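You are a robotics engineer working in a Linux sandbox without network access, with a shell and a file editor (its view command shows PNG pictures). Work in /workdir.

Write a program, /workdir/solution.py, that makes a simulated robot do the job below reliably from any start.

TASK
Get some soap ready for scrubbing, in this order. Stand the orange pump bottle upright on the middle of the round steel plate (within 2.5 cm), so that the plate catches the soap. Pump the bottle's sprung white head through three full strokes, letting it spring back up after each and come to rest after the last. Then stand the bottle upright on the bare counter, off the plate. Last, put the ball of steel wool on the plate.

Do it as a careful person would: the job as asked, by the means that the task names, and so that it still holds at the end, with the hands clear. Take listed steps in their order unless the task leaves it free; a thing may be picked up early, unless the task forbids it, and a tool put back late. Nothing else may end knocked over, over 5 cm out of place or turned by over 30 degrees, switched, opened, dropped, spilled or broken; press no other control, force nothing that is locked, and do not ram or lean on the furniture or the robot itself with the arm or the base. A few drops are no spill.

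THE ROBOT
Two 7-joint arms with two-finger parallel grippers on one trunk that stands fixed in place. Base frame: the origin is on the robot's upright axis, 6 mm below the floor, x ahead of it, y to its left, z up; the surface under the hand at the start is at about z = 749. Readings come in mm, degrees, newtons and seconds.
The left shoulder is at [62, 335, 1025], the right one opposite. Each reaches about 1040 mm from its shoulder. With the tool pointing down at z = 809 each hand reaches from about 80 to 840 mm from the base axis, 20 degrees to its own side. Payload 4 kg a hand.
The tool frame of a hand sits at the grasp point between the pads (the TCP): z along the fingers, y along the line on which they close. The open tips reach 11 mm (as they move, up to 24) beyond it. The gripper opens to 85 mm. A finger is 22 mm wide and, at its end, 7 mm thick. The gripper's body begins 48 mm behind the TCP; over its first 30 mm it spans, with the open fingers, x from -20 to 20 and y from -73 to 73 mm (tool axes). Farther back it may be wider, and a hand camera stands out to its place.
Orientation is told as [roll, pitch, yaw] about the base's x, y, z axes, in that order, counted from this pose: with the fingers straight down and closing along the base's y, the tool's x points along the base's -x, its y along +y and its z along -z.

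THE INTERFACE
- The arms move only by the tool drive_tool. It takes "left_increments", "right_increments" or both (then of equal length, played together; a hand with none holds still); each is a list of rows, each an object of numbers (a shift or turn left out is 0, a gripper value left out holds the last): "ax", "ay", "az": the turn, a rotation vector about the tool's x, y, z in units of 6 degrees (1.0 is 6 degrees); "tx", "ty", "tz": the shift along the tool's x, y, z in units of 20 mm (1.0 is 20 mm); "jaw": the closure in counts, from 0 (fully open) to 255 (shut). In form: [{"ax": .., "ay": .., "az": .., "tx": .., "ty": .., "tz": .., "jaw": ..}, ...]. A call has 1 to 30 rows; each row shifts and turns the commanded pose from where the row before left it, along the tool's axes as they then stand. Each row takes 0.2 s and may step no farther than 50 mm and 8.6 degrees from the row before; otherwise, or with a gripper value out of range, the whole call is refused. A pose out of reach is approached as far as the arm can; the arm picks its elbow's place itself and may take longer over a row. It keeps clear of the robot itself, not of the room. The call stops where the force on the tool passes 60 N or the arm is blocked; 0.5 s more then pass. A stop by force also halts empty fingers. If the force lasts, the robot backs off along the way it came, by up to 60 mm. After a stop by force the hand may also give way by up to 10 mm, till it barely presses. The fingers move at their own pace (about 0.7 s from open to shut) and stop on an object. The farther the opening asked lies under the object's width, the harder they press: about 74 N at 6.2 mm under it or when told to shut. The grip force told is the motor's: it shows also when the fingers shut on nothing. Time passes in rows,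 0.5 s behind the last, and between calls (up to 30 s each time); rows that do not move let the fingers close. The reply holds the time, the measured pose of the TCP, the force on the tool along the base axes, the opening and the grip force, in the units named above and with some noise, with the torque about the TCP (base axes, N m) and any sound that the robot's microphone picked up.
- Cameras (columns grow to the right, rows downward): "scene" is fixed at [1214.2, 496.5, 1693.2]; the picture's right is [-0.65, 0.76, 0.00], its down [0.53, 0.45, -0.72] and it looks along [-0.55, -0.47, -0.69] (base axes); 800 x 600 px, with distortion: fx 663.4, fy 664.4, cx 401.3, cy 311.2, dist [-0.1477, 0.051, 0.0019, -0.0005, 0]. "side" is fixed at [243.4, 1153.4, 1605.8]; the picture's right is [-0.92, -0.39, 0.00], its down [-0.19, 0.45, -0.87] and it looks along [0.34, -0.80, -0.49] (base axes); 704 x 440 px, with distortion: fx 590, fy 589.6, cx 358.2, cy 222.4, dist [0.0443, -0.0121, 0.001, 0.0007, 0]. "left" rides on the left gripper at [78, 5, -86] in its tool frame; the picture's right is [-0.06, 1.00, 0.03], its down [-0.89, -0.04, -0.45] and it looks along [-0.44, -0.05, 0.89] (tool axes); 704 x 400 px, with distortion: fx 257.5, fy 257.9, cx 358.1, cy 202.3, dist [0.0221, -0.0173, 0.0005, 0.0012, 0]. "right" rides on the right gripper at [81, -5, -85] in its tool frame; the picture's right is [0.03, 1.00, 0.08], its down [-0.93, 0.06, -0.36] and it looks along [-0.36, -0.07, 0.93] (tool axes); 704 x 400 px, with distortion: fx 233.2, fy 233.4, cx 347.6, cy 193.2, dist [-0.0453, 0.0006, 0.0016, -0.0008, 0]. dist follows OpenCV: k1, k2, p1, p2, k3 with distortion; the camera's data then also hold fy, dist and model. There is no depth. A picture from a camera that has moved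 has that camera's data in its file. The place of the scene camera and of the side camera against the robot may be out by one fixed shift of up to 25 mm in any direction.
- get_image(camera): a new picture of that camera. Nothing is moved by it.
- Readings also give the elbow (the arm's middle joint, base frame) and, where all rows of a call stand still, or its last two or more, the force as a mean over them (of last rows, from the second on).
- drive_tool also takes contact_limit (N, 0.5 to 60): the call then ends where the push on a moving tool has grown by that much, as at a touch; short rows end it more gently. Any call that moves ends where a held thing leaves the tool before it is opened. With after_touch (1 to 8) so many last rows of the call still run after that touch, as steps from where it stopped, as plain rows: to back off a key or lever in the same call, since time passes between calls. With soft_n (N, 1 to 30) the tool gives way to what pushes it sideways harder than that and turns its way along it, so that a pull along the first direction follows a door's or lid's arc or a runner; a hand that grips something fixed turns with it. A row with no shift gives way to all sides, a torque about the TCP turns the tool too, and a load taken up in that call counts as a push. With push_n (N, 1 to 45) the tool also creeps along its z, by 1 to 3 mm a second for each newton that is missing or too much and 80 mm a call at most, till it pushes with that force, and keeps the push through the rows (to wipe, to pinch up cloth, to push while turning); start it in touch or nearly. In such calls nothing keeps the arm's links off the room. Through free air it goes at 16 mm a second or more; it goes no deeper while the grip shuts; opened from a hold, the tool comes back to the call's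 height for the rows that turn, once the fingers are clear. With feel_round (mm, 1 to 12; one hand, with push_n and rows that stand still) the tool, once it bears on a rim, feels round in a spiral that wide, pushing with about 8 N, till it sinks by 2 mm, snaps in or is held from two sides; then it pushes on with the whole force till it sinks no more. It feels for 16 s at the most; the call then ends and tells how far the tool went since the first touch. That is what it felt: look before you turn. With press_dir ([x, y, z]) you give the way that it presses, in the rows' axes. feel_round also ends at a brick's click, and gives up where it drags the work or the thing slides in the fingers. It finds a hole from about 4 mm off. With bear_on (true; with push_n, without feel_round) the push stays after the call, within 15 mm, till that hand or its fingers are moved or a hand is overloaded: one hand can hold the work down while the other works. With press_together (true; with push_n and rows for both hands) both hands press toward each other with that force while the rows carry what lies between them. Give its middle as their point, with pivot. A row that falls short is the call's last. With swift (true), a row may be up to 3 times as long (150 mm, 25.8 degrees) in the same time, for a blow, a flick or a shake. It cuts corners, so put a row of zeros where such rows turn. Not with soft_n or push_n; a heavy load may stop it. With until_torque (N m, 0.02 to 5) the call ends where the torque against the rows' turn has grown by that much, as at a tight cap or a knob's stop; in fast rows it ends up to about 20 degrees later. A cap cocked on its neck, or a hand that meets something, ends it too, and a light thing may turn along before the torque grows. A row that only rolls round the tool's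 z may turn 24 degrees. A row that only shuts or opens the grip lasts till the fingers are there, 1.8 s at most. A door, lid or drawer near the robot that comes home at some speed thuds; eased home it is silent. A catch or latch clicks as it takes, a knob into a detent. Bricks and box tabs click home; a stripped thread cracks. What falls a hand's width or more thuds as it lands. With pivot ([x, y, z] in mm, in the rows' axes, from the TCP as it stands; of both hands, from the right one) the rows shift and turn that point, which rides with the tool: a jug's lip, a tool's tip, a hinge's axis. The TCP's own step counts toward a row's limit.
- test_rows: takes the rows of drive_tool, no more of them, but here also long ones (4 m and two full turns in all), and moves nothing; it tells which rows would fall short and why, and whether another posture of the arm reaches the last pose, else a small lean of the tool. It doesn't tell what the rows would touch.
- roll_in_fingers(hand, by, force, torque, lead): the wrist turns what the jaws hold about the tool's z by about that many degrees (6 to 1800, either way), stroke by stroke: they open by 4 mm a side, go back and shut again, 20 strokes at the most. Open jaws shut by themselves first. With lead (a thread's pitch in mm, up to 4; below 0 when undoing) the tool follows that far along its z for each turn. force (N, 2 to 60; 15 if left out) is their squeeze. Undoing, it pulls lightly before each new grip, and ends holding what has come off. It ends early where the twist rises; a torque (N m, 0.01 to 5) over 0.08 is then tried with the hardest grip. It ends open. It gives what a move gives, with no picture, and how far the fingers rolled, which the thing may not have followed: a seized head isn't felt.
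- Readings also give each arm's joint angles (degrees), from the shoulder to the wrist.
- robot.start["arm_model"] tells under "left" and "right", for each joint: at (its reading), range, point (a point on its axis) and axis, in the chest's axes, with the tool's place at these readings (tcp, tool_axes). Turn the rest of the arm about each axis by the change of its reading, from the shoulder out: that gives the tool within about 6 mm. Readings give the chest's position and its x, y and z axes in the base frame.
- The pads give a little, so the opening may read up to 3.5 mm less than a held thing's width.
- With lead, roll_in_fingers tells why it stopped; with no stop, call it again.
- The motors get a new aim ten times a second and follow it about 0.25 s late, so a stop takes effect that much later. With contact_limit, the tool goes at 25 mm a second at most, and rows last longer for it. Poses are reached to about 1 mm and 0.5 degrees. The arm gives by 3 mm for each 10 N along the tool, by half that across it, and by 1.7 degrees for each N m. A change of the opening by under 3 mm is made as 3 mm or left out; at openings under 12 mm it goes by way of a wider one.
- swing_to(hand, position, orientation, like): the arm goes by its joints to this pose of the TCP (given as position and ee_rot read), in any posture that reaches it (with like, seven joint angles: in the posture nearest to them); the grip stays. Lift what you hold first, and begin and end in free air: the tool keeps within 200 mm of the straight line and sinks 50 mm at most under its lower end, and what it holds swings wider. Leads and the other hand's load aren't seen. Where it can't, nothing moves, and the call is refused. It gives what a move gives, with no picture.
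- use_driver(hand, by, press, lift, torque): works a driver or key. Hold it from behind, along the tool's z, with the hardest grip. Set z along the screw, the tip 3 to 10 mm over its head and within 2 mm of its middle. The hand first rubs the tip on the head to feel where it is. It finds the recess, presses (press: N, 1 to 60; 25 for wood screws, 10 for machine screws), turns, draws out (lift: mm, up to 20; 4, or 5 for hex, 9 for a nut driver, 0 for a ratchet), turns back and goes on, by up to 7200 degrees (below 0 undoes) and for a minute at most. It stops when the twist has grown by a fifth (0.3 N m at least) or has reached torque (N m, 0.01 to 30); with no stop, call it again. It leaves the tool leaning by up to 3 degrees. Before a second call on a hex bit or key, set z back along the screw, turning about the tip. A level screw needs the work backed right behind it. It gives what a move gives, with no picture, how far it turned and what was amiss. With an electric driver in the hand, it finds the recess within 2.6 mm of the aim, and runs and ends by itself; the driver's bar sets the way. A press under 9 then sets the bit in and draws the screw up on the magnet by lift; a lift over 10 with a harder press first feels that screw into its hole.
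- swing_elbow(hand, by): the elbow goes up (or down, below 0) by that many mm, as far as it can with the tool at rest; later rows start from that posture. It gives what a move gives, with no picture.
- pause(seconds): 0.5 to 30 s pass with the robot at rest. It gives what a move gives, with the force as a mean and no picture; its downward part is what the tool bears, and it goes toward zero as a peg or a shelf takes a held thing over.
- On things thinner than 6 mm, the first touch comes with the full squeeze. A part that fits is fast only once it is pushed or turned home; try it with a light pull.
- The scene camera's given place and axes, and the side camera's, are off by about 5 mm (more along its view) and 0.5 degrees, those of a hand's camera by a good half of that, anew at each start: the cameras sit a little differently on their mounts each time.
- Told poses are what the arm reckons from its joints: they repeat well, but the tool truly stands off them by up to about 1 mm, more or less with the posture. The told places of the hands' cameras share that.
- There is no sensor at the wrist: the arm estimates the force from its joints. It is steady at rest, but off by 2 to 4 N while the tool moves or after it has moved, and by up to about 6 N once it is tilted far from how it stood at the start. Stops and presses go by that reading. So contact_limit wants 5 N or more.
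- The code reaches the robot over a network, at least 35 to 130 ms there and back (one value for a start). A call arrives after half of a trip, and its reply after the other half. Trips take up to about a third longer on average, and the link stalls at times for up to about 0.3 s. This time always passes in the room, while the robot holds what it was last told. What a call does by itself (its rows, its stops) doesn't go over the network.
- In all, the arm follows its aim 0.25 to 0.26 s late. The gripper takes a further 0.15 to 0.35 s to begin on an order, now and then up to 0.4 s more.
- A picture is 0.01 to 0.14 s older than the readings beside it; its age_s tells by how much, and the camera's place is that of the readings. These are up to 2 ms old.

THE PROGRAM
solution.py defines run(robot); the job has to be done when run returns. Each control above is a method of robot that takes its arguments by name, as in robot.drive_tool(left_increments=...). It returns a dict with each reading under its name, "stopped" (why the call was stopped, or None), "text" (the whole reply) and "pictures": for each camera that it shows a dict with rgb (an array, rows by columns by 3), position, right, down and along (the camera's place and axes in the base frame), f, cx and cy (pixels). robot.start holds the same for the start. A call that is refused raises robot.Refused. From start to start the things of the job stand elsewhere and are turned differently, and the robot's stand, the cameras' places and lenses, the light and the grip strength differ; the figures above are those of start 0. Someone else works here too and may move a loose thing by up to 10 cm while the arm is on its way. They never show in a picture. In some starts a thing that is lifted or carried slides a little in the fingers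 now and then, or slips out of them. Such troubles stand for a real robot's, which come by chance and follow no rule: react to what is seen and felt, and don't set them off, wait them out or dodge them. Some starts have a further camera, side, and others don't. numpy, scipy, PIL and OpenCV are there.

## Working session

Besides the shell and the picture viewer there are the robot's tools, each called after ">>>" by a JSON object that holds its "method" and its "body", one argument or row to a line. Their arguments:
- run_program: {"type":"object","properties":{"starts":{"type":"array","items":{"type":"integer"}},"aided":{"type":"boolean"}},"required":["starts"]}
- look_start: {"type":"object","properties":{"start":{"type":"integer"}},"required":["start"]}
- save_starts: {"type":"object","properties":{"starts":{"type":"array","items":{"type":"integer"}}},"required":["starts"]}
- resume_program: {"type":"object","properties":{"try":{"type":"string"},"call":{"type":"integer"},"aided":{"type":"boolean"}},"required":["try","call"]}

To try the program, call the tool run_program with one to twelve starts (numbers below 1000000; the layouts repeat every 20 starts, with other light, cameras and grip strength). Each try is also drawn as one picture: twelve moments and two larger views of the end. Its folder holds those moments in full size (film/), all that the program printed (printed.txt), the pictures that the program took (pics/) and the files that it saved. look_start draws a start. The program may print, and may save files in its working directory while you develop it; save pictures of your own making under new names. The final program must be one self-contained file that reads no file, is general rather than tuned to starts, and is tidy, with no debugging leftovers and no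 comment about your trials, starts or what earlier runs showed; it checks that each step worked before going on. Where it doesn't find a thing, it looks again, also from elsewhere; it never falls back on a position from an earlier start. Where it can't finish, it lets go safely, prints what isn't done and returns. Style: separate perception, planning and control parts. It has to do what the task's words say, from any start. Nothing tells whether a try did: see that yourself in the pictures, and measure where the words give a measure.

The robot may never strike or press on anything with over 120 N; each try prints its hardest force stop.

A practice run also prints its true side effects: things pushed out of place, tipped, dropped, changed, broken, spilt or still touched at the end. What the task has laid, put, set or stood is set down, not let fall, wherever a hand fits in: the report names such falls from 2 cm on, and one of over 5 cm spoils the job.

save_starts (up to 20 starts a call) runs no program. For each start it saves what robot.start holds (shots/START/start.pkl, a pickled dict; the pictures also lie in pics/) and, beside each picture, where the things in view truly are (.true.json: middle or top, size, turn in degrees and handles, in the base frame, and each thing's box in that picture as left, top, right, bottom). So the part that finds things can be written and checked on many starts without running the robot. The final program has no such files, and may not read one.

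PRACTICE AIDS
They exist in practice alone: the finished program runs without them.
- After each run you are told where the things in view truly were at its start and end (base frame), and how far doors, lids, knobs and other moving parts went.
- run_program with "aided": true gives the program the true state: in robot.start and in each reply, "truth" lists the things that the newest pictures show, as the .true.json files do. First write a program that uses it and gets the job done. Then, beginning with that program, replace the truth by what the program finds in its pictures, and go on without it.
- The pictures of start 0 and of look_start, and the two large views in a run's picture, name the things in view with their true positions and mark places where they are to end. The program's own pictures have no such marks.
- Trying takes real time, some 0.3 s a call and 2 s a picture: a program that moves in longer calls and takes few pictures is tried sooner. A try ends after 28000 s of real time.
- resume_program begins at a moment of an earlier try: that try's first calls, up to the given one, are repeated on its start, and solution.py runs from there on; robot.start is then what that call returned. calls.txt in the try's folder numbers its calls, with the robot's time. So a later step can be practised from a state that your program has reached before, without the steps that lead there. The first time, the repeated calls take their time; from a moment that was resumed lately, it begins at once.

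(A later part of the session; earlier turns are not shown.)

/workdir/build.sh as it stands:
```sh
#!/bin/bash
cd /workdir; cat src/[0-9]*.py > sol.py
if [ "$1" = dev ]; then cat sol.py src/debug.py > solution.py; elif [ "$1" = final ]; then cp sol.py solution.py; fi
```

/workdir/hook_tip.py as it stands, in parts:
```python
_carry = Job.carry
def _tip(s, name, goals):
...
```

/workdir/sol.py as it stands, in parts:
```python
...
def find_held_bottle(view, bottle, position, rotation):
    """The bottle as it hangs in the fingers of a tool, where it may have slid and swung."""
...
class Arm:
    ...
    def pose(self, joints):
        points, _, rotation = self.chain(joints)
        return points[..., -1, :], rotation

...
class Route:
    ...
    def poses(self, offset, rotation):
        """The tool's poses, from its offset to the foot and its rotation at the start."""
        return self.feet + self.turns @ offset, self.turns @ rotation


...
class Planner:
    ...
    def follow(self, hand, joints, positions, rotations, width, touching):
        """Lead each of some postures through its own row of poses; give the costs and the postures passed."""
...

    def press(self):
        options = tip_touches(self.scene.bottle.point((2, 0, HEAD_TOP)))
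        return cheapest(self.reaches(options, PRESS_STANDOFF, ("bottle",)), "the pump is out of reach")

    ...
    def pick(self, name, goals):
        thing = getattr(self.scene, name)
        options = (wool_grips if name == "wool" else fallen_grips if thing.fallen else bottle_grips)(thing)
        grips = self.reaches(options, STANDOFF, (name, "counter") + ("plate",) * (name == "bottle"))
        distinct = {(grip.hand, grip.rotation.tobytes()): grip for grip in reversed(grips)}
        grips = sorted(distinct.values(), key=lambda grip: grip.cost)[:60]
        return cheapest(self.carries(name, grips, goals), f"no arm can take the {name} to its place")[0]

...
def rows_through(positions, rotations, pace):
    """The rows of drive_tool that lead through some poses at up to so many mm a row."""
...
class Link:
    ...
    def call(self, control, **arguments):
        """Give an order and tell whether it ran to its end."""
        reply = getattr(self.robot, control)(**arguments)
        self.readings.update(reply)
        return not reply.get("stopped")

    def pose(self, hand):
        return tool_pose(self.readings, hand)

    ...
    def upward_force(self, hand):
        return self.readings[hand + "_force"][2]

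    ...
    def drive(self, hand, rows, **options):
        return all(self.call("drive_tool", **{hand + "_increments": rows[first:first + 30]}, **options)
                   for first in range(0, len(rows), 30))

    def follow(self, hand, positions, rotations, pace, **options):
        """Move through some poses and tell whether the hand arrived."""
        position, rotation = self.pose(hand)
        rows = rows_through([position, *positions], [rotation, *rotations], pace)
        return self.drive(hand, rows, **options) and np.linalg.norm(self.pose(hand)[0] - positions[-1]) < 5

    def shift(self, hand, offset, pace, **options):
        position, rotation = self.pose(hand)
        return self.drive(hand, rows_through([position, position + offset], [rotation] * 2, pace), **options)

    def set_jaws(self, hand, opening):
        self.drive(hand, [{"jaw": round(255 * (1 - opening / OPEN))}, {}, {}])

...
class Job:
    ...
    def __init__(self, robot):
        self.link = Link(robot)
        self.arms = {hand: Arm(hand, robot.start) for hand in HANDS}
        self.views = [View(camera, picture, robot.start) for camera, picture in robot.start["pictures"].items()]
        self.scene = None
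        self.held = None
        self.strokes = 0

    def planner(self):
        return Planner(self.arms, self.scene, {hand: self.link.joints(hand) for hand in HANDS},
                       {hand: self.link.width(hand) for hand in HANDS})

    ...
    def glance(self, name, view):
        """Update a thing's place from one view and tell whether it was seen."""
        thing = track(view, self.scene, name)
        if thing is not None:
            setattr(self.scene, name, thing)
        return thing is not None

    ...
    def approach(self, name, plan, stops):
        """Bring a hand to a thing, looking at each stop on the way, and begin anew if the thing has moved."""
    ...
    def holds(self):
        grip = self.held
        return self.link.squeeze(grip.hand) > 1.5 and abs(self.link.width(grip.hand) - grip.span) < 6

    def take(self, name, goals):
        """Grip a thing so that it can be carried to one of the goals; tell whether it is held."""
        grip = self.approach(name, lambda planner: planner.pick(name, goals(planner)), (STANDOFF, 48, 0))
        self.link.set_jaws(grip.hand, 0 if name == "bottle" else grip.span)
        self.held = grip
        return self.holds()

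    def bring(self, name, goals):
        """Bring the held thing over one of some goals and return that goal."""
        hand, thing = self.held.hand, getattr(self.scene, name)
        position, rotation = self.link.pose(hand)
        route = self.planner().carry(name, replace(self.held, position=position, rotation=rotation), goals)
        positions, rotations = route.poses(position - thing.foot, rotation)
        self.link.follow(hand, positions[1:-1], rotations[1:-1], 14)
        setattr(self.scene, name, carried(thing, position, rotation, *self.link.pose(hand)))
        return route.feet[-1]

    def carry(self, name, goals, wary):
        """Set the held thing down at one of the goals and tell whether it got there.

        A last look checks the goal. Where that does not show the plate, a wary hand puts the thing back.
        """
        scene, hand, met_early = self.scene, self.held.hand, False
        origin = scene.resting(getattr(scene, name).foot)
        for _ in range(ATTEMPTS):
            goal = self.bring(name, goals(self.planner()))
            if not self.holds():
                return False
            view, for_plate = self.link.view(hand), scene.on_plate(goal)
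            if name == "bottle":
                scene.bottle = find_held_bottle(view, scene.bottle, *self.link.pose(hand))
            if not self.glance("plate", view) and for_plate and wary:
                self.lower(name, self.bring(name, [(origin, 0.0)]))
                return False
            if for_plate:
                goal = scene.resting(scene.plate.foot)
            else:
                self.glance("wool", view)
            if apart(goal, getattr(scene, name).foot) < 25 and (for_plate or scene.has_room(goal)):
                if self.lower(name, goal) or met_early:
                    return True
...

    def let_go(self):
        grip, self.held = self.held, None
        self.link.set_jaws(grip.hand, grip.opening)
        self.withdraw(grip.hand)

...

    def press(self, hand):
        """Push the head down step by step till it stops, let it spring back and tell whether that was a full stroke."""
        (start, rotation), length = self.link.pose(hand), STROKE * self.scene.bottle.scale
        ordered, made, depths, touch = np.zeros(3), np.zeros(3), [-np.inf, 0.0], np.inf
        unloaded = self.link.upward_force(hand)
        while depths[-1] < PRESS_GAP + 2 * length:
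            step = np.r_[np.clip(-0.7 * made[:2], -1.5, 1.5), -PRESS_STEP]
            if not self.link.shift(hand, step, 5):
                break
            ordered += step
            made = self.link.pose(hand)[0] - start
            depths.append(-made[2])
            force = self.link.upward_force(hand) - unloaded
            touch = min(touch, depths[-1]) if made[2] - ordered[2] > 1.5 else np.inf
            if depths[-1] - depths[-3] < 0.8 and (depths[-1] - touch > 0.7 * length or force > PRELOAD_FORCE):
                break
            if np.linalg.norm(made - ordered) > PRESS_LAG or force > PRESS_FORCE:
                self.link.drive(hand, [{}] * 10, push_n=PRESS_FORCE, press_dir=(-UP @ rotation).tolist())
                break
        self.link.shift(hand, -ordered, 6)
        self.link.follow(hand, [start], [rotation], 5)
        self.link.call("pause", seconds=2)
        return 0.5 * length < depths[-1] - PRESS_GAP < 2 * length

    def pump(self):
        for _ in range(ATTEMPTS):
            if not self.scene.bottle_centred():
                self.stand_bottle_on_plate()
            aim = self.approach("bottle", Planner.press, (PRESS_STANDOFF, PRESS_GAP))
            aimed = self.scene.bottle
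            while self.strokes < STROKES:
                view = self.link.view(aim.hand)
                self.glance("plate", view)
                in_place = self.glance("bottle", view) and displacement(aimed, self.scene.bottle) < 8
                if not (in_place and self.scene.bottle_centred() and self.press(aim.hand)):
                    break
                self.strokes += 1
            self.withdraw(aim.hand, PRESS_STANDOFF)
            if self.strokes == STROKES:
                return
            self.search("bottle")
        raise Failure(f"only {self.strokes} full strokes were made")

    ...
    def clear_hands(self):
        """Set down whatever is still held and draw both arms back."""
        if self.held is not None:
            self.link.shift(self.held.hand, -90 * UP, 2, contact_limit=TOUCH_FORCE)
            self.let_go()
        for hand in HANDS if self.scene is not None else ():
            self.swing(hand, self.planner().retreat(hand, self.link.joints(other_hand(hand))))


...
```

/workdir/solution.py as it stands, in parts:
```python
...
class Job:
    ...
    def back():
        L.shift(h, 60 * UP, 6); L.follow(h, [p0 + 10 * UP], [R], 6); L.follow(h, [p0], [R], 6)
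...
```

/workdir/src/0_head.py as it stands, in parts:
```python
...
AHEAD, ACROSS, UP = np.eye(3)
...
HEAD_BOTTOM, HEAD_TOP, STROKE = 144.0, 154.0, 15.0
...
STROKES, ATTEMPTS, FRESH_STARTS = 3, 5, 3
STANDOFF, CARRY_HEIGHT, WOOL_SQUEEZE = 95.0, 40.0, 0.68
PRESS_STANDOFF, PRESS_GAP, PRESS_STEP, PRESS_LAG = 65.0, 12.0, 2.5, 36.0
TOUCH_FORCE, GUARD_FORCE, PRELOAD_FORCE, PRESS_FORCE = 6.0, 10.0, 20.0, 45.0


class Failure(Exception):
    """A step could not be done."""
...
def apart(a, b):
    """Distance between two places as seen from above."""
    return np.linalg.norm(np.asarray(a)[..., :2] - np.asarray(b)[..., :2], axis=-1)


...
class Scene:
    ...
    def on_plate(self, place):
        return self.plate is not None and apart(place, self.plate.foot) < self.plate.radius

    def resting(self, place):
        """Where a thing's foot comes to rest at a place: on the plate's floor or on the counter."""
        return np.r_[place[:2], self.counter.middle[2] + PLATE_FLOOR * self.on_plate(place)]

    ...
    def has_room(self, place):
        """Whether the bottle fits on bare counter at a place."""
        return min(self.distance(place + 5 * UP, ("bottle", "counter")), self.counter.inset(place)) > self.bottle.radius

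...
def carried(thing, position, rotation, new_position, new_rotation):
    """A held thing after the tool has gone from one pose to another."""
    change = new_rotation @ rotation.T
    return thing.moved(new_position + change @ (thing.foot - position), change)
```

```bash
cd /workdir && cat src/3_things.py; diff sol.py solution.py | head -60; cat hook_tip.py hook_stale.py
```

```text
def log_colour(view, points, sigma=1.0):
    return np.log(blur(view.sample(view.rgb, points), sigma) + 12)


def tone(logs):
    """Brightness and two colour contrasts; in logarithms, a colour cast only shifts them."""
    return logs @ np.array([[1 / 3, 1, -0.5], [1 / 3, 0, 1], [1 / 3, -1, -0.5]], np.float32)


def seen_well(view, points, border):
    return cv2.erode(view.sees(points).astype(np.uint8), round_kernel(border)).astype(np.float32)


def counter_edges(views, grid):
    """Per view, the slopes of the colour along the grid's columns and rows, and where they are valid."""
    for view in views:
        along_y, along_x = np.gradient(tone(log_colour(view, grid)) * (1, 2.5, 2.5), axis=(0, 1))
        yield along_x, along_y, seen_well(view, grid, 4) * (1.0 if view.on_hand else 0.5)


def room_direction(views, bottle):
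    """The direction, up to right angles, that most level edges in the room share."""
    votes = np.zeros(180)
    for along_x, along_y, weight in counter_edges(views, plane_grid(bottle.foot, 900, 900, 5)):
        tensor = np.sum((along_x + 1j * along_y) ** 2, axis=-1)
        tensor = blur(tensor.real, 2.5) + 1j * blur(tensor.imag, 2.5)
        strength = np.tanh(np.abs(tensor) / 0.004) * cv2.erode(weight, round_kernel(5))
        votes += np.histogram(np.degrees(np.angle(tensor)) / 2 % 90, 180, (0, 90), weights=strength)[0]
    return np.argmax(ndimage.gaussian_filter1d(votes, 2, mode="wrap")) / 2 + 0.25


def likeness(views, grid, place):
    """How much each point looks like the usual ground round a place, from 0 to 1."""
    alike, total = np.zeros(grid.shape[:2]), 0.5
    for view in views:
        tones, seen = tone(log_colour(view, grid)), view.sees(grid)
        around = seen & (apart(grid, place) < 130)
        if around.sum() > 300:
            unlike = (tones - np.median(tones[around], axis=0)) / (0.5, 0.1, 0.06)
            alike, total = alike + seen * np.exp(-np.sum(unlike ** 2, axis=-1)), total + seen
    return alike / total


def find_counter(views, bottle):
    """The rectangle of edges round the bottle on which the views agree at the height of its foot."""
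    cell = 5
    half_x, half_y = (int(size * bottle.scale / 2 / cell) for size in COUNTER_SIZE)
    best, best_fit = None, 0.0
    for yaw in room_direction(views, bottle) - np.array([90, 180]):
        grid = plane_grid(bottle.foot, 2 * half_x * cell + 150, 2 * half_y * cell + 150, cell, yaw)
        ends, sides, total = 0, 0, 0.5
        for along_x, along_y, weight in counter_edges(views, grid):
            across = np.linalg.norm(cv2.blur(along_x, (1, 11)), axis=-1)
            lengthwise = np.linalg.norm(cv2.blur(along_y, (11, 1)), axis=-1)
            ends = ends + weight * np.tanh(np.maximum(across - 2 * lengthwise, 0) / 0.1)
            sides = sides + weight * np.tanh(np.maximum(lengthwise - 2 * across, 0) / 0.1)
            total = total + weight
        ends, sides = cv2.blur(ends / total, (1, 2 * half_y)), cv2.blur(sides / total, (2 * half_x, 1))
        near_ends, near_sides = cv2.dilate(ends, np.ones((1, 11))), cv2.dilate(sides, np.ones((5, 1)))
        fit = sum(np.roll(near_ends, side * half_x, 1) + 2 * np.roll(near_sides, side * half_y, 0) for side in (-1, 1))
        fit += 2 * np.roll(cv2.blur(likeness(views, grid, bottle.foot), (21, 2 * half_y)), 12 - half_x, 1)
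        fit = blur(fit - 4 * cv2.blur(sides, (1, 2 * half_y - 10)), 2)
        local = (grid - bottle.foot) @ turn(UP, yaw) / cell
        under_bottle = (np.abs(local[..., 0]) < half_x) & (np.abs(local[..., 1]) < half_y)
        fit *= under_bottle & (grid @ turn(UP, yaw)[:, 1] > half_y * cell + 120)
        row, column = np.unravel_index(np.argmax(fit), fit.shape)
        if fit[row, column] > best_fit:
            left, right = (peak_near(ends[row], column + side * half_x, 9) for side in (-1, 1))
            front, back = (peak_near(sides[:, column], row + side * half_y, 7) for side in (-1, 1))
            middle = (grid[front, left] + grid[back, right]) / 2
            best, best_fit = Counter(middle, yaw, (right - left) * cell, (back - front) * cell), fit[row, column]
    return best


def peak_near(profile, index, spread):
    return np.argmax((profile + 0.03) * np.exp(-0.5 * ((np.arange(len(profile)) - index) / spread) ** 2))


def ring(inner, outer, cell):
    """Weights that average over a ring, and the outward direction at each of them as a complex number."""
    steps = cell * np.arange(-int(outer / cell) - 1, int(outer / cell) + 2)
    offset = steps + 1j * steps[:, None]
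    weights = np.clip(np.minimum(np.abs(offset) - inner, outer - np.abs(offset)) / cell + 0.5, 0, 1)
    return weights / weights.sum(), np.exp(1j * np.angle(offset))


def correlate(image, kernel):
    """The sum of products with a kernel round each point; complex numbers multiply as plane vectors."""
    if np.iscomplexobj(kernel):
        return correlate(image.real, kernel.real) + correlate(image.imag, kernel.imag)
    return cv2.filter2D(image.astype(np.float32), -1, kernel.astype(np.float32), borderType=cv2.BORDER_CONSTANT)


def unhidden(view, grid, things):
    """One where a view shows a grid's points with none of some things in the way, else zero."""
    return seen_well(view, grid, 3) * view.sample(view.free_of(things), grid)


def likeliest(evidence, grid, old, enough):
    """The place on a grid with enough evidence for a thing, or None. In doubt, it lies where it was."""
    (place, best), (_, second) = peaks(evidence + (0.45 * enough * (apart(grid, old.foot) < 15) if old else 0), grid, 2, 60)
    DEBUG["last"] = best, second
    return place if best > enough else None


def rim_evidence(views, grid, radii, hiding):
    """For each radius and centre, the share of that circle along which an edge runs, best if brighter inside."""
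    cell, signed, unsigned, total = cell_size(grid), 0, 0, 0
    for view in views:
        along_y, along_x = np.gradient(log_colour(view, grid, 0.8).max(axis=-1))
        slope, weight = (along_x + 1j * along_y) / cell, unhidden(view, grid, hiding)
        strength, direction = weight * np.tanh(np.abs(slope) / 0.04), np.exp(1j * np.angle(slope))
        signed, unsigned, total = signed + strength * direction, unsigned + strength * direction ** 2, total + weight
    evidence = []
    for radius in radii:
        weights, outward = ring(radius - 3, radius + 3, cell)
        match = 2 * correlate(signed, -weights * outward) + correlate(unsigned, weights * outward ** 2)
        evidence.append(match / 3 / (correlate(total, weights) + 0.3))
    return np.array(evidence)


def find_plate(views, grid, scene):
    """The bright circle of the plate's size."""
    old, scale = scene.plate, scene.bottle.scale
    radii = [old.radius] if old else PLATE_RADIUS * scale * np.arange(0.98, 1.08, 0.015)
    evidence = rim_evidence(views, grid + UP * PLATE_RIM * scale, radii, (scene.bottle, scene.wool, scene.carton))
    foot = likeliest(evidence.max(axis=0) * (scene.counter.inset(grid) > 20), grid, old, 0.28)
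    DEBUG["plate"] = DEBUG["last"]
    return None if foot is None else Plate(foot, radii[np.argmax(evidence.max(axis=(1, 2)))], PLATE_RIM * scale)


def glitter(view, grid):
    """How much each point shows a fine, colourless pattern, from 0 to 1."""
    block = max(5, int(7 * view.focal[0] / np.linalg.norm(grid.mean(axis=(0, 1)) - view.origin))) | 1
    bright = np.log(blur(view.rgb.mean(axis=2), 0.7) + 20)
    fine = view.sample(np.sqrt(np.maximum(cv2.cornerMinEigenVal(bright - blur(bright, 2.5), block), 0)), grid) + 1e-5
    colour, seen = tone(log_colour(view, grid, 2.0))[..., 1:], view.sees(grid)
    if seen.sum() < 500:
        return np.zeros_like(fine)
    tint = np.linalg.norm(colour - np.median(colour[seen], axis=0), axis=-1)
    return ramp(np.log(fine / np.percentile(fine[seen], 40)), 0.6, 1.4) * ramp(tint, 0.42, 0.27)


def wool_evidence(view, grid):
    return [glitter(view, grid) - 0.6]


def find_wool(views, grid, scene):
    """The round patch of glitter that lies on the counter or on the plate."""
    def moved(by):
        return Wool(scene.resting(foot[:2] + by), radius, height)

    cell, radius, height = cell_size(grid), WOOL_RADIUS * scene.bottle.scale, WOOL_HEIGHT * scene.bottle.scale
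    level, tall = grid + UP * 0.55 * height, (scene.bottle, scene.carton)
    weights = [unhidden(view, level, tall) for view in views]
    sparkle, total = sum(weight * glitter(view, level) for weight, view in zip(weights, views)), sum(weights)
    inner, outer = ring(0.3 * radius, radius, cell)[0], ring(radius + 4, radius + 20, cell)[0]
    evidence = (correlate(sparkle, inner) / (correlate(total, inner) + 0.3)
                - correlate(sparkle, outer) / (correlate(total, outer) + 0.01))
    free = np.all([scene.counter.inset(grid) > 10] + [thing.distance(level) > radius / 2 for thing in tall if thing], axis=0)
    foot = likeliest(blur(evidence, 2) * free, grid, scene.wool, 0.38)
    DEBUG["wool"] = DEBUG["last"]
    if foot is None:
        return None
    windows = [Window(view, foot + UP * height / 2, 3.5 * radius, 1.0, wool_evidence) for view in views]
    return moved(climb(lambda by: score(windows, replace(moved(by), radius=radius + 3)) - 0.2 * by @ by, (6, 6)))


def deep_blue(view, counter):
    """How much bluer than the counter each pixel is, from 0 to 1."""
    blueness = np.log(blur(view.rgb, 0.7) + 12) @ np.float32([-0.5, -0.5, 1])
    grid = counter.grid(10)
    usual = view.sample(blueness, grid)[view.sees(grid)]
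    return ramp(blueness - np.median(np.r_[usual, 0]), 0.27, 0.42) * view.visible


def find_carton(views, counter, scale):
    """The tall blue carton: the smallest upright box that holds the blue of all views, with a margin."""
    def changed(by):
        return Carton(guess.foot + (*by[:2], 0), guess.yaw + by[2], guess.size + by[3:])

    def merit(carton):
        return score(windows, carton) - 30 * np.sum((carton.size - size)[:2] ** 2)

    size, grid = np.array(CARTON_SIZE) * (scale, scale, 1), counter.grid(10)
    blue = {view: deep_blue(view, counter) for view in views}
    columns = sum(view.sample(blue[view], grid + UP * height) for view in views for height in (30, 80, 130, 180))
    foot = peaks(blur(columns, 4), grid, 1, 1)[0][0]
    windows = [Window(view, foot + UP * 120, 280, 3.0, lambda view, points: [view.sample(blue[view], points) - 0.03])
               for view in views]
    fits = []
    for yaw in range(0, 180, 45):
        guess = Carton(foot, yaw, size)
        for step in (20, 8):
            guess = changed(climb(lambda by: merit(changed(by)), step * np.array([1, 1, 1, 0.2, 0.2, 1])))
        fits.append(guess)
    carton = max(fits, key=merit)
    return replace(carton, size=carton.size + (6, 6, 25)) if agreement(windows, carton) > 0.05 else None


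def oddness(view, grid, usable):
    """How far each point looks unlike plain counter, by its colour and by sharp edges, from 0 to 1."""
    picture = cv2.medianBlur(view.sample(view.rgb, grid).astype(np.uint8), 3)
    tones = tone(np.log(blur(picture, 0.7) + 12))
    tint = np.linalg.norm(blur(tones[..., 1:], 1) - np.median(tones[usable], axis=0)[1:], axis=-1)
    slope = np.hypot(*np.gradient(tones[..., 0]))
    edges = cv2.morphologyEx(ramp(slope / np.median(slope[usable]), 3, 5).astype(np.float32), cv2.MORPH_CLOSE, round_kernel(3))
    return np.maximum(ramp(tint, 0.1, 0.2), edges)


def map_clutter(views, scene):
    """Map all that is neither bare counter nor a known thing; what no view shows counts as clutter too."""
    cell = 3.0
    grid = scene.counter.grid(cell)
    known = [thing for thing in (scene.bottle, scene.plate, scene.wool, scene.carton) if thing is not None]
    open_ground = np.all([scene.counter.inset(grid) > 20] + [thing.distance(grid + UP) > 18 for thing in known], axis=0)
    odd, total = np.full((2, *grid.shape[:2]), 0.1)
    for view in views:
        weight = unhidden(view, grid, known) * open_ground
        if np.count_nonzero(weight) > 2000:
            odd, total = odd + weight * oddness(view, grid, weight > 0), total + weight
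    clutter = (blur(odd / total * open_ground, 3) > 0.35) & open_ground
    clutter = ndimage.binary_fill_holes(cv2.morphologyEx(clutter.astype(np.uint8), cv2.MORPH_CLOSE, round_kernel(6)))
    return Clutter(scene.counter, cell, cell * cv2.distanceTransform((~(clutter & open_ground)).astype(np.uint8), cv2.DIST_L2, 5))


def first_sight(views, lowest, highest):
    bottle = find_bottle(views, lowest, highest)
    counter = bottle and find_counter(views, bottle)
    return counter and Scene(counter, bottle)


def survey_scene(views, guess):
    """All things on the counter. The hands' cameras, whose places are known best, measure the small ones."""
    near = [view for view in views if view.on_hand]
    bottle = size_bottle(near, guess.bottle)
    scene = Scene(find_counter(views, bottle) or guess.counter, bottle)
    grid = scene.counter.grid(2, margin=60)
    scene.carton = find_carton(views, scene.counter, bottle.scale)
    scene.plate = find_plate(near, grid, scene)
    scene.wool = find_wool(near, grid, scene)
    if scene.plate and scene.wool:
        scene.clutter = map_clutter(near, scene)
    return scene


def find_again(views, scene, name):
    """Find a known thing anywhere on the counter, or return None."""
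    finders = {"bottle": find_known_bottle, "plate": find_plate, "wool": find_wool}
    return finders[name](views, scene.counter.grid(2, margin=60), scene)


def track(view, scene, name):
    """Find a known thing near its last place in a single view, or return None."""
    thing = getattr(scene, name)
    if name == "bottle":
        too_near_to_fit = thing.fallen and thing.distance(view.origin) < 95
        return best_bottle([view], [thing if too_near_to_fit else slide_bottle([view], scene, thing)])
    grid = plane_grid(np.r_[thing.foot[:2], scene.counter.middle[2]], 130 + thing.radius, 130 + thing.radius, 1.6)
    return (find_plate if name == "plate" else find_wool)([view], grid, scene)


DEBUG = {}


1634a1635,1651
> 
> def run(robot):
>     L = Link(robot); h = 'right'; p0, R = L.pose(h); d = (-UP @ R).tolist()
>     def show(tag):
>         r = L.readings; T = {t['name']: t for t in r.get('truth') or []}
>         print(tag, r['t'], r[h + '_position'], r[h + '_force'], r.get(h + '_mean force'), T.get('hand wash pump', {}).get('now'), T.get('hand wash bottle', {}).get('centre'), (r.get('stopped') or '')[:130])
>     def back():
>         L.shift(h, 60 * UP, 6); L.follow(h, [p0 + 10 * UP], [R], 6); L.follow(h, [p0], [R], 6)
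>     L.drive(h, [{}] * 15, push_n=45, press_dir=d, bear_on=True); show('bear45'); back()
>     L.drive(h, [{}] * 15, push_n=40, press_dir=d); show('A40'); back()
>     L.drive(h, [{}] * 25, push_n=45, press_dir=d); show('A45 long'); back()
>     L.shift(h, -80 * UP, 3, contact_limit=45); show('limit45'); back()
>     L.shift(h, -45 * UP, 4); show('down')
>     for _ in range(6):
>         ok = L.shift(h, -4 * UP, 4, contact_limit=20); show('step with limit')
>         if not ok: break
>     back()

_carry = Job.carry
def _tip(s, name, goals):
    rng = np.random.default_rng(int(s.views[0].rgb.sum()))
    s.count = getattr(s, 'count', 0) + 1; hand = s.held.hand
    if name == 'bottle' and s.count == rng.integers(1, 3):
        p, R = s.link.pose(hand); pl = s.planner(); route = pl.carry(name, replace(s.held, position=p, rotation=R), goals(pl)); b = s.scene.bottle
        P, Rs = route.poses(p - b.foot, R); k = rng.integers(3, 7); s.link.follow(hand, P[1:k], Rs[1:k], 14); s.scene.bottle = carried(b, p, R, *s.link.pose(hand))
        p, R = s.link.pose(hand); d = unit((s.scene.counter.to_base((150, 0, 0)) - p) * (1, 1, 0)) @ turn(UP, rng.uniform(-60, 60))
        s.link.follow(hand, [p - 35 * UP + 70 * d], [turn(np.cross(UP, d), 38) @ R], 10); s.link.set_jaws(hand, 62); log('HOOK tipped False'); return False
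    if name == 'wool' and not hasattr(s, 'dropped'):
        s.dropped = 1; p, R = s.link.pose(hand); w = s.scene.wool; d = (s.scene.plate.foot - w.foot) * (1, 1, 0); d -= unit(d) * s.scene.plate.radius * rng.uniform(0.7, 1.1)
        s.link.follow(hand, [p + 35 * UP, p + 35 * UP + d], [R, R], 14); s.scene.wool = carried(w, p, R, *s.link.pose(hand)); s.link.set_jaws(hand, 85); log('HOOK wool False'); return False
    return _carry(s, name, goals)
Job.carry = _tip

# test only: make the program's belief about the plate or wool stale, as if they had been moved unseen
_take = Job.take
def _stale(s, name, goals):
    rng = s.rng = getattr(s, 'rng', None) or np.random.default_rng(int(s.views[0].rgb.sum())); S = s.scene
    s.count = getattr(s, 'count', set()); first = name not in s.count; s.count.add(name)
    def off(n):
        t = getattr(S, n)
        for _ in range(300):
            p = t.foot + circle(rng.uniform(50, 100), 36)[rng.integers(36)]
            if min(S.distance(p + 5 * UP, (n, 'counter')), S.counter.inset(p)) > t.radius + (5 if n == 'plate' else 30): log('HOOK stale False', n, p - t.foot); setattr(S, n, replace(t, foot=p)); return
    if first and name == 'wool': off('wool')
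    r = _take(s, name, goals)
    if first: off('plate')
    return r
Job.take = _stale
```

```bash
cd /workdir && for d in runs/019* runs/020* runs/021*; do echo == $d; cut -c1-230 $d/printed.txt | head -24; done; grep -n "drv\|press\|STOP" runs/018_start8/log.txt | sed -n 22,60p | cut -c1-170
```

```text
== runs/019_start8
A20 200.4 [817.0, -143.7, 945.7] [-1.9, -0.5, 19.1] 6.7 
t: 200.4
left_position: [389.9, 328.6, 1218.3]
left_ee_rot: [0.0, 5.0, 179.8]
left_force: [0.2, 0.5, 0.9]
left_mean force: [0.15, 0.5, 0.89]
left_wrist_torque: [-0.19, -0.03, -0.08]
left_width: 0.0
left_grip_force: 28.4
left_joint angles: [6.5, -0.2, 6.4, 75.3, 0.1, 99.9, 0.1]
left_elbow: [59.9, 335.1, 1445.9]
right_position: [817.0, -143.7, 945.7]
right_ee_rot: [-0.8, -20.8, 50.2]
right_force: [-1.9, -0.5, 19.1]
right_mean force: [-2.77, -0.48, 15.7]
right_wrist_torque: [-0.05, 0.25, 0.25]
righ
   up 201.6 [817.3, -144.6, 951.7] [2.2, -0.3, 10.2] 0.8 
A35 207.0 [817.5, -143.2, 937.4] [-7.0, -3.3, 34.1] 15.2 
   up 208.4 [816.9, -142.9, 945.5] [-0.6, -1.4, 18.1] 7.0 
A45 214.4 [818.9, -145.5, 949.3] [-2.9, -1.7, 13.3] 2.9 stopped in row 15 (right hand): the arm was blocked; the com
   up 215.6 [816.9, -142.9, 953.0] [1.4, -2.7, 4.2] -0.0 
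A45 along z 221.5 [839.2, -125.6, 955.6] [-1.2, 1.5, 5.4] -0.0 stopped in row 15 (right hand): the arm was blocked; the com
   up 223.1 [816.9, -142.8, 952.8] [2.5, 1.8, 5.6] -0.0 
== runs/020_start8
down 199.8 [818.1, -143.6, 938.9] [-5.6, -1.0, 29.5] 13.7 [815.0, -140.0, 828.0] 
dip 20 202.8 [818.3, -143.5, 939.2] [-5.8, -0.3, 29.4] 13.3 [816.0, -140.0, 828.0] 
  up 206.6 [816.1, -143.7, 953.8] [1.0, -0.3, -0.3] -0.0 [816.0, -140.0, 828.0] 
down 209.5 [818.4, -142.9, 940.1] [-6.1, 0.0, 28.8] 12.6 [817.0, -140.0, 828.0] 
dip 30 213.7 [818.5, -142.9, 940.0] [-3.9, -1.1, 28.1] 12.4 [818.0, -140.0, 828.0] 
  up 217.3 [816.7, -143.8, 953.3] [1.3, 1.1, -0.4] -0.0 [817.0, -140.0, 828.0] 
down 220.3 [818.1, -143.2, 939.9] [-7.4, -1.9, 29.4] 12.9 [819.0, -140.0, 828.0] 
dip 45 223.0 [825.0, -145.9, 953.5] [-0.7, -0.4, 7.8] -0.0 [821.0, -140.0, 828.0] stopped in row 11 (right hand): the force on the tool passed its limit at 66 N (the readin
  up 227.7 [816.6, -143.4, 953.1] [0.2, -0.7, 0.5] -0.0 [821.0, -140.0, 828.0] 
== runs/021_start8
bear45 200.9 [823.3, -145.2, 951.5] [-3.4, -1.4, 13.9] [-5.76, -1.05, 29.45] 1.1 [817.0, -140.0, 828.0] stopped in row 15 (right hand): the arm was blocked; the commanded pose is now the measured one
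A40 210.4 [820.7, -144.6, 953.8] [-0.2, -0.1, 6.3] [-5.34, -1.58, 26.22] -0.0 [818.0, -140.0, 828.0] stopped in row 15 (right hand): the arm was blocked; the commanded pose is now the measured one
A45 long 222.0 [821.8, -144.8, 954.1] [0.6, 0.2, 7.4] [-6.9, -1.59, 35.08] -0.0 [821.0, -140.0, 828.0] stopped in row 25 (right hand): the arm was blocked; the commanded pose is now the measured one
limit45 232.6 [822.2, -144.5, 949.7] [0.1, -1.7, 11.9] [-6.9, -1.59, 35.08] 3.3 [824.0, -139.0, 828.0] stopped in row 24 (right hand): the force on the tool changed by as much as was asked; the commanded pose now lies on the row's
down 241.1 [817.2, -143.4, 939.5] [-7.2, -1.7, 29.4] [-6.9, -1.59, 35.08] 12.8 [824.0, -139.0, 828.0] 
step with limit 241.9 [817.6, -143.4, 938.2] [-8.3, -2.4, 31.4] [-6.9, -1.59, 35.08] 14.1 [825.0, -139.0, 828.0] 
step with limit 243.2 [818.7, -144.9, 948.0] [-2.6, 0.6, 12.3] [-6.9, -1.59, 35.08] 4.1 [826.0, -139.0, 828.0] stopped in row 1 (right hand): the arm was blocked; the commanded pose is now the measured one
60:137 v18   drv r 3 [651.4, -256.9, 881.9] [1.5, 0.4, 0.0] 85.1 0.1 -0.0 89
61:138 v18   drv r 1 [651.4, -256.9, 881.9] [1.5, 0.3, 0.0] 85.1 0.1 -0.0 89
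63:141 v19   drv r 10 [678.3, -252.8, 841.0] [1.6, 0.7, 0.1] 85.1 0.1 -0.0 89
65:144 v20   drv r 10 [704.2, -244.8, 800.9] [2.3, -0.6, 0.0] 85.1 0.0 -0.0 89
67:146 v21   drv r 3 [703.8, -244.9, 801.4] [2.7, 0.2, -0.5] 65.1 48.9 -0.0 89
70:152 v21   drv r 27 [818.2, -139.1, 874.2] [1.2, 0.7, -4.4] 65.1 48.8 -0.0 5
74:153 v22   drv r 1 [810.4, -139.3, 875.1] [2.3, 1.1, -5.1] 65.1 48.8 -0.0 4
75:155 v22   drv r 6 [811.6, -139.7, 844.5] [1.7, 2.1, -4.0] 65.1 48.5 -0.0 4
76:157 v22   drv r 7 [811.9, -140.4, 836.8] [1.8, 0.2, -4.4] 65.1 48.8 -0.0 4
78:158 v22   drv r 3 [812.0, -140.5, 836.7] [1.1, 1.0, -0.9] 85.1 0.2 -0.0 0
79:161 v22   drv r 8 [740.4, -107.2, 890.4] [2.3, 0.7, -0.9] 85.1 0.0 -0.0 0
87:174 v25 press right tilt 20 cost 2.0 span 0 [   7.   60.  -17.   21.    5.   82. -153.] (0.1s)
88:192 v25   drv r 3 [800.9, -150.2, 1005.5] [-0.4, -0.1, -0.6] 0.0 38.5 -0.0 0
89:193 v25   drv r 1 [800.9, -150.2, 1005.5] [-0.4, 0.0, -0.6] 0.0 38.5 -0.0 0
91:196 v26   drv r 11 [816.4, -143.7, 954.8] [0.5, 1.2, 0.2] 0.0 38.9 -0.0 0
95:197 v28   drv r 1 [816.3, -143.7, 953.2] [-0.8, 0.1, 0.6] 0.0 39.9 -0.0 0
96:198 v28   drv r 1 [816.2, -143.7, 953.1] [-1.2, 0.1, 3.4] 0.0 40.2 -0.0 0
97:198 v28   drv r 1 [816.2, -143.7, 952.9] [-2.2, -0.2, 6.3] 0.0 40.0 -0.0 0
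98:199 v28   drv r 1 [816.2, -143.8, 952.9] [-2.7, -0.2, 8.1] 0.0 40.1 -0.0 0
99:200 v28   drv r 1 [816.4, -143.9, 952.1] [-1.4, 0.6, 10.7] 0.0 40.0 0.7 0
100:201 v28   drv r 1 [816.4, -144.0, 951.1] [-2.7, 0.2, 11.8] 0.0 39.5 1.6 0
101:202 v28   drv r 1 [816.6, -143.9, 950.2] [-2.3, -0.3, 12.4] 0.0 39.5 2.4 0
102:202 v28   drv r 1 [817.0, -143.7, 949.1] [-2.9, 0.7, 14.9] 0.0 39.7 3.6 0
103:203 v28   drv r 1 [816.8, -143.8, 948.4] [-1.1, 0.2, 15.8] 0.0 39.7 4.1 0
104:204 v28   drv r 1 [817.1, -143.7, 947.6] [-2.4, -0.1, 15.9] 0.0 39.7 5.0 0
105:205 v28   drv r 1 [816.7, -143.8, 946.6] [-0.5, -0.2, 17.8] 0.0 39.7 5.8 0
106:206 v28   drv r 1 [816.7, -143.7, 945.7] [-2.4, -0.8, 20.1] 0.0 39.8 6.8 0
107:206 v28   drv r 1 [816.9, -143.7, 944.7] [-3.1, -0.9, 20.4] 0.0 39.8 7.7 0
108:207 v28   drv r 1 [816.8, -143.7, 943.9] [-3.3, -1.6, 21.8] 0.0 40.0 8.5 0
109:208 v28   drv r 1 [816.9, -143.4, 943.0] [-1.5, -1.6, 22.9] 0.0 40.2 9.3 0
110:209 v28   drv r 1 [816.6, -143.7, 941.8] [-1.2, -1.1, 25.1] 0.0 40.1 10.3 0
111:210 v28   drv r 1 [816.8, -143.9, 941.1] [-1.8, -1.9, 26.7] 0.0 39.9 11.2 0
112:210 v28   drv r 1 [816.8, -143.7, 940.3] [-1.0, -1.2, 28.9] 0.0 40.2 12.1 0
113:211 v28   drv r 1 [816.8, -143.5, 939.2] [-0.4, -1.5, 30.0] 0.0 40.0 12.9 0
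114:212 v28   drv r 1 [816.6, -143.6, 938.4] [-0.6, -1.6, 30.3] 0.0 39.9 13.8 0
115:213 v28   drv r 1 [817.0, -143.7, 937.5] [-0.1, -0.4, 33.1] 0.0 39.6 14.8 0
116:214 v28   drv r 1 [818.2, -145.0, 953.0] [-2.4, -0.5, 12.8] 0.0 38.8 0.3 0
117:214 v28 STOPPED drive_tool stopped in row 1 (right hand): the arm was blocked; the commanded pose is now the measured one
118:216 v28   drv r 9 [821.3, -143.7, 987.7] [0.4, 0.2, -0.6] 0.0 38.6 -0.0 0
```

```bash
cd /workdir && cat rep.py moved.py
```

```text
import sys,glob,re,pickle,numpy as np
for r in sorted(sum((glob.glob(f'/workdir/runs/{a}*') for a in sys.argv[1:]),[])):
    try: L=open(r+'/log.txt').read().split('\n')
    except OSError: print(r,'no log'); continue
    P=open(r+'/printed.txt').read(); err={}
    for l in L:
        m=re.search(r'(track|find_again|find_held_bottle|lift \S+) (\w+) .*err \[(.*?)\]',l)
        if m and 'LYING' not in l:
            e=np.array(m[3].split(),float); k=m[2]; err[k]=max(err.get(k,-99),round(float(e[2] if k=='counter' else np.hypot(*e[:2]))))
    now=[float(m[1]) for l in L if (m:=re.search(r'drv .* (-?[\d.]+) \d+$',l))]; pk=[]; top=0
    for x in now:
        top=max(top,x)
        if x<0.5 and top>1.5: pk.append(top); top=0
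    print(r[14:],'t',L[-2].split()[0],'done',P.count('Done:'),err,'strokes',pk,'search',sum('find_again' in l for l in L),*[l for l in P.split('\n') if 'because' in l or 'Could not' in l or 'Not done' in l])
    for l in L:
        if re.search('REFUSED|NONE|False|find_again [bw]',l) or ('STOPPED' in l and not ('as was asked' in l and ' v9 ' in l)): print('     ',l[:130])
from data import *; import sys
for r in runs(*sys.argv[1:]):
    last={}; o=[]
    for f in sorted(glob.glob(r+'/v*.pkl')):
        d=pickle.load(open(f,'rb'))
        for n,t in d['T'].items():
            c=t.get('centre')
            if c is None or c[2]<600 or any(k in n for k in ('hand wash','peg','clip')) or ('scourer' in n and 'lay_wool_on_plate' in d['tag'] and 'approach' not in d['tag']): 
                if 'scourer' in n: last[n]=c
                continue
            if n in last and np.linalg.norm(np.subtract(c,last[n]))>8: o.append((f[-8:-4],n,last[n],c,d['tag'][-1]))
            last[n]=c
    if o: print(r[14:],*o[:4],sep='\n    ')
```

```bash
cd /workdir && cp -r src src_old3 && python3 - <<'EOF'
import re
p='src/8_job.py'; s=open(p).read()
a=s.index('    def take(self'); b=s.index('    def let_go(self')
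s=s[:a]+'''    def take(self, name, goals):
        """Grip a thing so that it can be carried to one of the goals; tell whether it is held."""
        grip = self.approach(name, lambda planner: planner.pick(name, goals(planner)), (STANDOFF, 48, 0))
        self.link.set_jaws(grip.hand, 0 if name == "bottle" else grip.span)
        self.held, self.taken_from = grip, (name, self.scene.resting(getattr(self.scene, name).foot))
        return self.holds()

    def bring(self, name, goals):
        """Bring the held thing over one of some goals and return that goal."""
        hand, thing = self.held.hand, getattr(self.scene, name)
        position, rotation = self.link.pose(hand)
        route = self.planner().carry(name, replace(self.held, position=position, rotation=rotation), goals)
        positions, rotations = route.poses(position - thing.foot, rotation)
        self.link.follow(hand, positions[1:-1], rotations[1:-1], 14)
        setattr(self.scene, name, carried(thing, position, rotation, *self.link.pose(hand)))
        return route.feet[-1]

    def check_goal(self, name, goal, wary):
        """Look down past the held thing and return its goal as it is now, or None if that is no longer under it."""
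        scene, hand = self.scene, self.held.hand
        view, for_plate = self.link.view(hand), scene.on_plate(goal)
        if name == "bottle":
            scene.bottle = find_held_bottle(view, scene.bottle, *self.link.pose(hand))
        if not self.glance("plate", view) and for_plate and wary:
            raise Failure("the plate is not where it was")
        if for_plate:
            goal = scene.resting(scene.plate.foot)
        else:
            self.glance("wool", view)
        return goal if apart(goal, getattr(scene, name).foot) < 25 and (for_plate or scene.has_room(goal)) else None

    def lower(self, name, goal):
        """Right the held thing, lower it onto a goal till it touches and tell whether it came all the way down."""
        hand, thing = self.held.hand, getattr(self.scene, name)
        position, rotation = self.link.pose(hand)
        righting, height = Rotation.from_rotvec(thing.righting()).as_matrix(), max(thing.foot[2] - goal[2], EASING)
        self.link.follow(hand, [goal + height * UP + righting @ (position - thing.foot)], [righting @ rotation], 8)
        if self.link.shift(hand, (EASING - height) * UP, 5, contact_limit=GUARD_FORCE):
            self.link.shift(hand, -(EASING + 1) * UP, 1.2, contact_limit=TOUCH_FORCE)
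        setattr(self.scene, name, carried(thing, position, rotation, *self.link.pose(hand)))
        return getattr(self.scene, name).foot[2] - goal[2] < 7

    def carry(self, name, goals, wary):
        """Set the held thing down at one of the goals and tell whether it got there; else it is put back.

        A thing that touches down early twice, over a goal that looks right, has slid down in the fingers.
        """
        with suppress(Failure):
            for _ in range(ATTEMPTS):
                goal = self.bring(name, goals(self.planner()))
                for second_try in (False, True):
                    if not self.holds():
                        return False
                    goal = self.check_goal(name, goal, wary)
                    if goal is None:
                        break
                    if self.lower(name, goal) or second_try:
                        return True
        self.put_back()
        return False

    def put_back(self):
        """Set the held thing down where it was taken from or, if the arm cannot get there, right below."""
        name, origin = self.taken_from
        if self.holds():
            with suppress(Failure):
                self.bring(name, [(origin, 0.0)])
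            self.lower(name, self.scene.resting(getattr(self.scene, name).foot))

'''+s[b:]
a=s.index('    def press(self'); b=s.index('    def pump(self')
s=s[:a]+'''    def press(self, hand):
        """Push the head down step by step till it stops, let it spring back and tell whether that was a full stroke.

        The arm sags too far to hold a large force, so a stiff pump gets the end of its stroke as one short push.
        """
        (start, rotation), length = self.link.pose(hand), STROKE * self.scene.bottle.scale
        ordered, made, push = np.zeros((3, 3))
        unloaded, depths, touch, full = self.link.upward_force(hand), [-np.inf, 0.0], np.inf, False
        while depths[-1] < PRESS_GAP + 2 * length:
            step = np.r_[np.clip(-0.7 * made[:2], -1.5, 1.5), -PRESS_STEP]
            if not self.link.shift(hand, step, 5):
                break
            ordered, made = ordered + step, self.link.pose(hand)[0] - start
            force, sag = self.link.upward_force(hand) - unloaded, ordered - made
            depths.append(-made[2])
            touch = min(touch, depths[-1]) if sag[2] < -1.5 else np.inf
            felt, travel = depths[-1] - touch, depths[-1] - min(touch, PRESS_GAP)
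            if depths[-1] - depths[-3] < 0.8 and (felt > 0.7 * length or force > PRELOAD_FORCE):
                full = travel > 0.5 * length
                break
            if force > STEADY_FORCE or np.linalg.norm(sag) > STEADY_SAG:
                push = sag * np.clip(PRESS_FORCE / force - 1, 0, 1) - max(length - felt, 0) * UP
                full = felt > 0.2 * length
                break
        self.link.shift(hand, [push] * 3 * full + [-ordered], 5)
        self.link.follow(hand, [start + max(8 - touch, 0) * UP], [rotation], 5)
        self.link.call("pause", seconds=2)
        return full

'''+s[b:]
s=s.replace('''            self.link.shift(self.held.hand, -90 * UP, 2, contact_limit=TOUCH_FORCE)
''','''            self.put_back()
''')
s=s.replace('''        self.held = None
        self.strokes''','''        self.held = self.taken_from = None
        self.strokes''')
open(p,'w').write(s)
p='src/7_link.py'; s=open(p).read()
s=s.replace('''    def shift(self, hand, offset, pace, **options):
        position, rotation = self.pose(hand)
        return self.drive(hand, rows_through([position, position + offset], [rotation] * 2, pace), **options)
''','''    def shift(self, hand, offsets, pace, **options):
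        """Move the hand's aim through one or more offsets from where it is and tell whether nothing stopped that."""
        way = np.vstack([np.zeros(3), offsets])
        return self.drive(hand, rows_through(way, [self.pose(hand)[1]] * len(way), pace), **options)
''')
open(p,'w').write(s)
p='src/0_head.py'; s=open(p).read()
s=s.replace('''STANDOFF, CARRY_HEIGHT, WOOL_SQUEEZE = 95.0, 40.0, 0.68
PRESS_STANDOFF, PRESS_GAP, PRESS_STEP, PRESS_LAG = 65.0, 12.0, 2.5, 36.0
TOUCH_FORCE, GUARD_FORCE, PRELOAD_FORCE, PRESS_FORCE = 6.0, 10.0, 20.0, 45.0
''','''STANDOFF, CARRY_HEIGHT, EASING, WOOL_SQUEEZE = 95.0, 40.0, 24.0, 0.68
PRESS_STANDOFF, PRESS_GAP, PRESS_STEP, STEADY_SAG = 65.0, 18.0, 2.5, 30.0
TOUCH_FORCE, GUARD_FORCE, PRELOAD_FORCE, STEADY_FORCE, PRESS_FORCE = 6.0, 10.0, 20.0, 30.0, 48.0
''')
open(p,'w').write(s)
p='hook_tip.py'; s=open(p).read()
s=s.replace('def _tip(s, name, goals):','def _tip(s, name, goals, wary):').replace('return _carry(s, name, goals)','return _carry(s, name, goals, wary)')
open(p,'w').write(s)
EOF
./build.sh dev && python3 -c "import solution" && python3 -m pyflakes sol.py 2>&1 | head
```

```text
python3.13: No module named pyflakes
```

```bash
cd /workdir && python3 - <<'EOF'
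p='src/8_job.py'; s=open(p).read()
a=s.index('            felt, travel = '); b=s.index('        self.link.follow(hand, [start + max')
s=s[:a]+'''            stalled, left = depths[-1] - depths[-3] < 0.8, max(touch + length - depths[-1], 0)
            strained = force > STEADY_FORCE or np.linalg.norm(sag) > STEADY_SAG
            if strained and not stalled:
                push = sag * np.clip(PRESS_FORCE / force - 1, 0, 1) - min(left, length) * UP
            if strained or (stalled and left < 0.2 * length):
                full = depths[-1] - min(touch, PRESS_GAP) > (0.5 if stalled else 0.2) * length
                break
        self.link.shift(hand, [push, push, push, -ordered], 5)
'''+s[b:]
open(p,'w').write(s)
p='src/0_head.py'; s=open(p).read()
s=s.replace('TOUCH_FORCE, GUARD_FORCE, PRELOAD_FORCE, STEADY_FORCE, PRESS_FORCE = 6.0, 10.0, 20.0, 30.0, 48.0','TOUCH_FORCE, GUARD_FORCE, STEADY_FORCE, PRESS_FORCE = 6.0, 10.0, 30.0, 48.0')
open(p,'w').write(s)
EOF
./build.sh dev && python3 -c "import solution"
```

```text
(no output)
```

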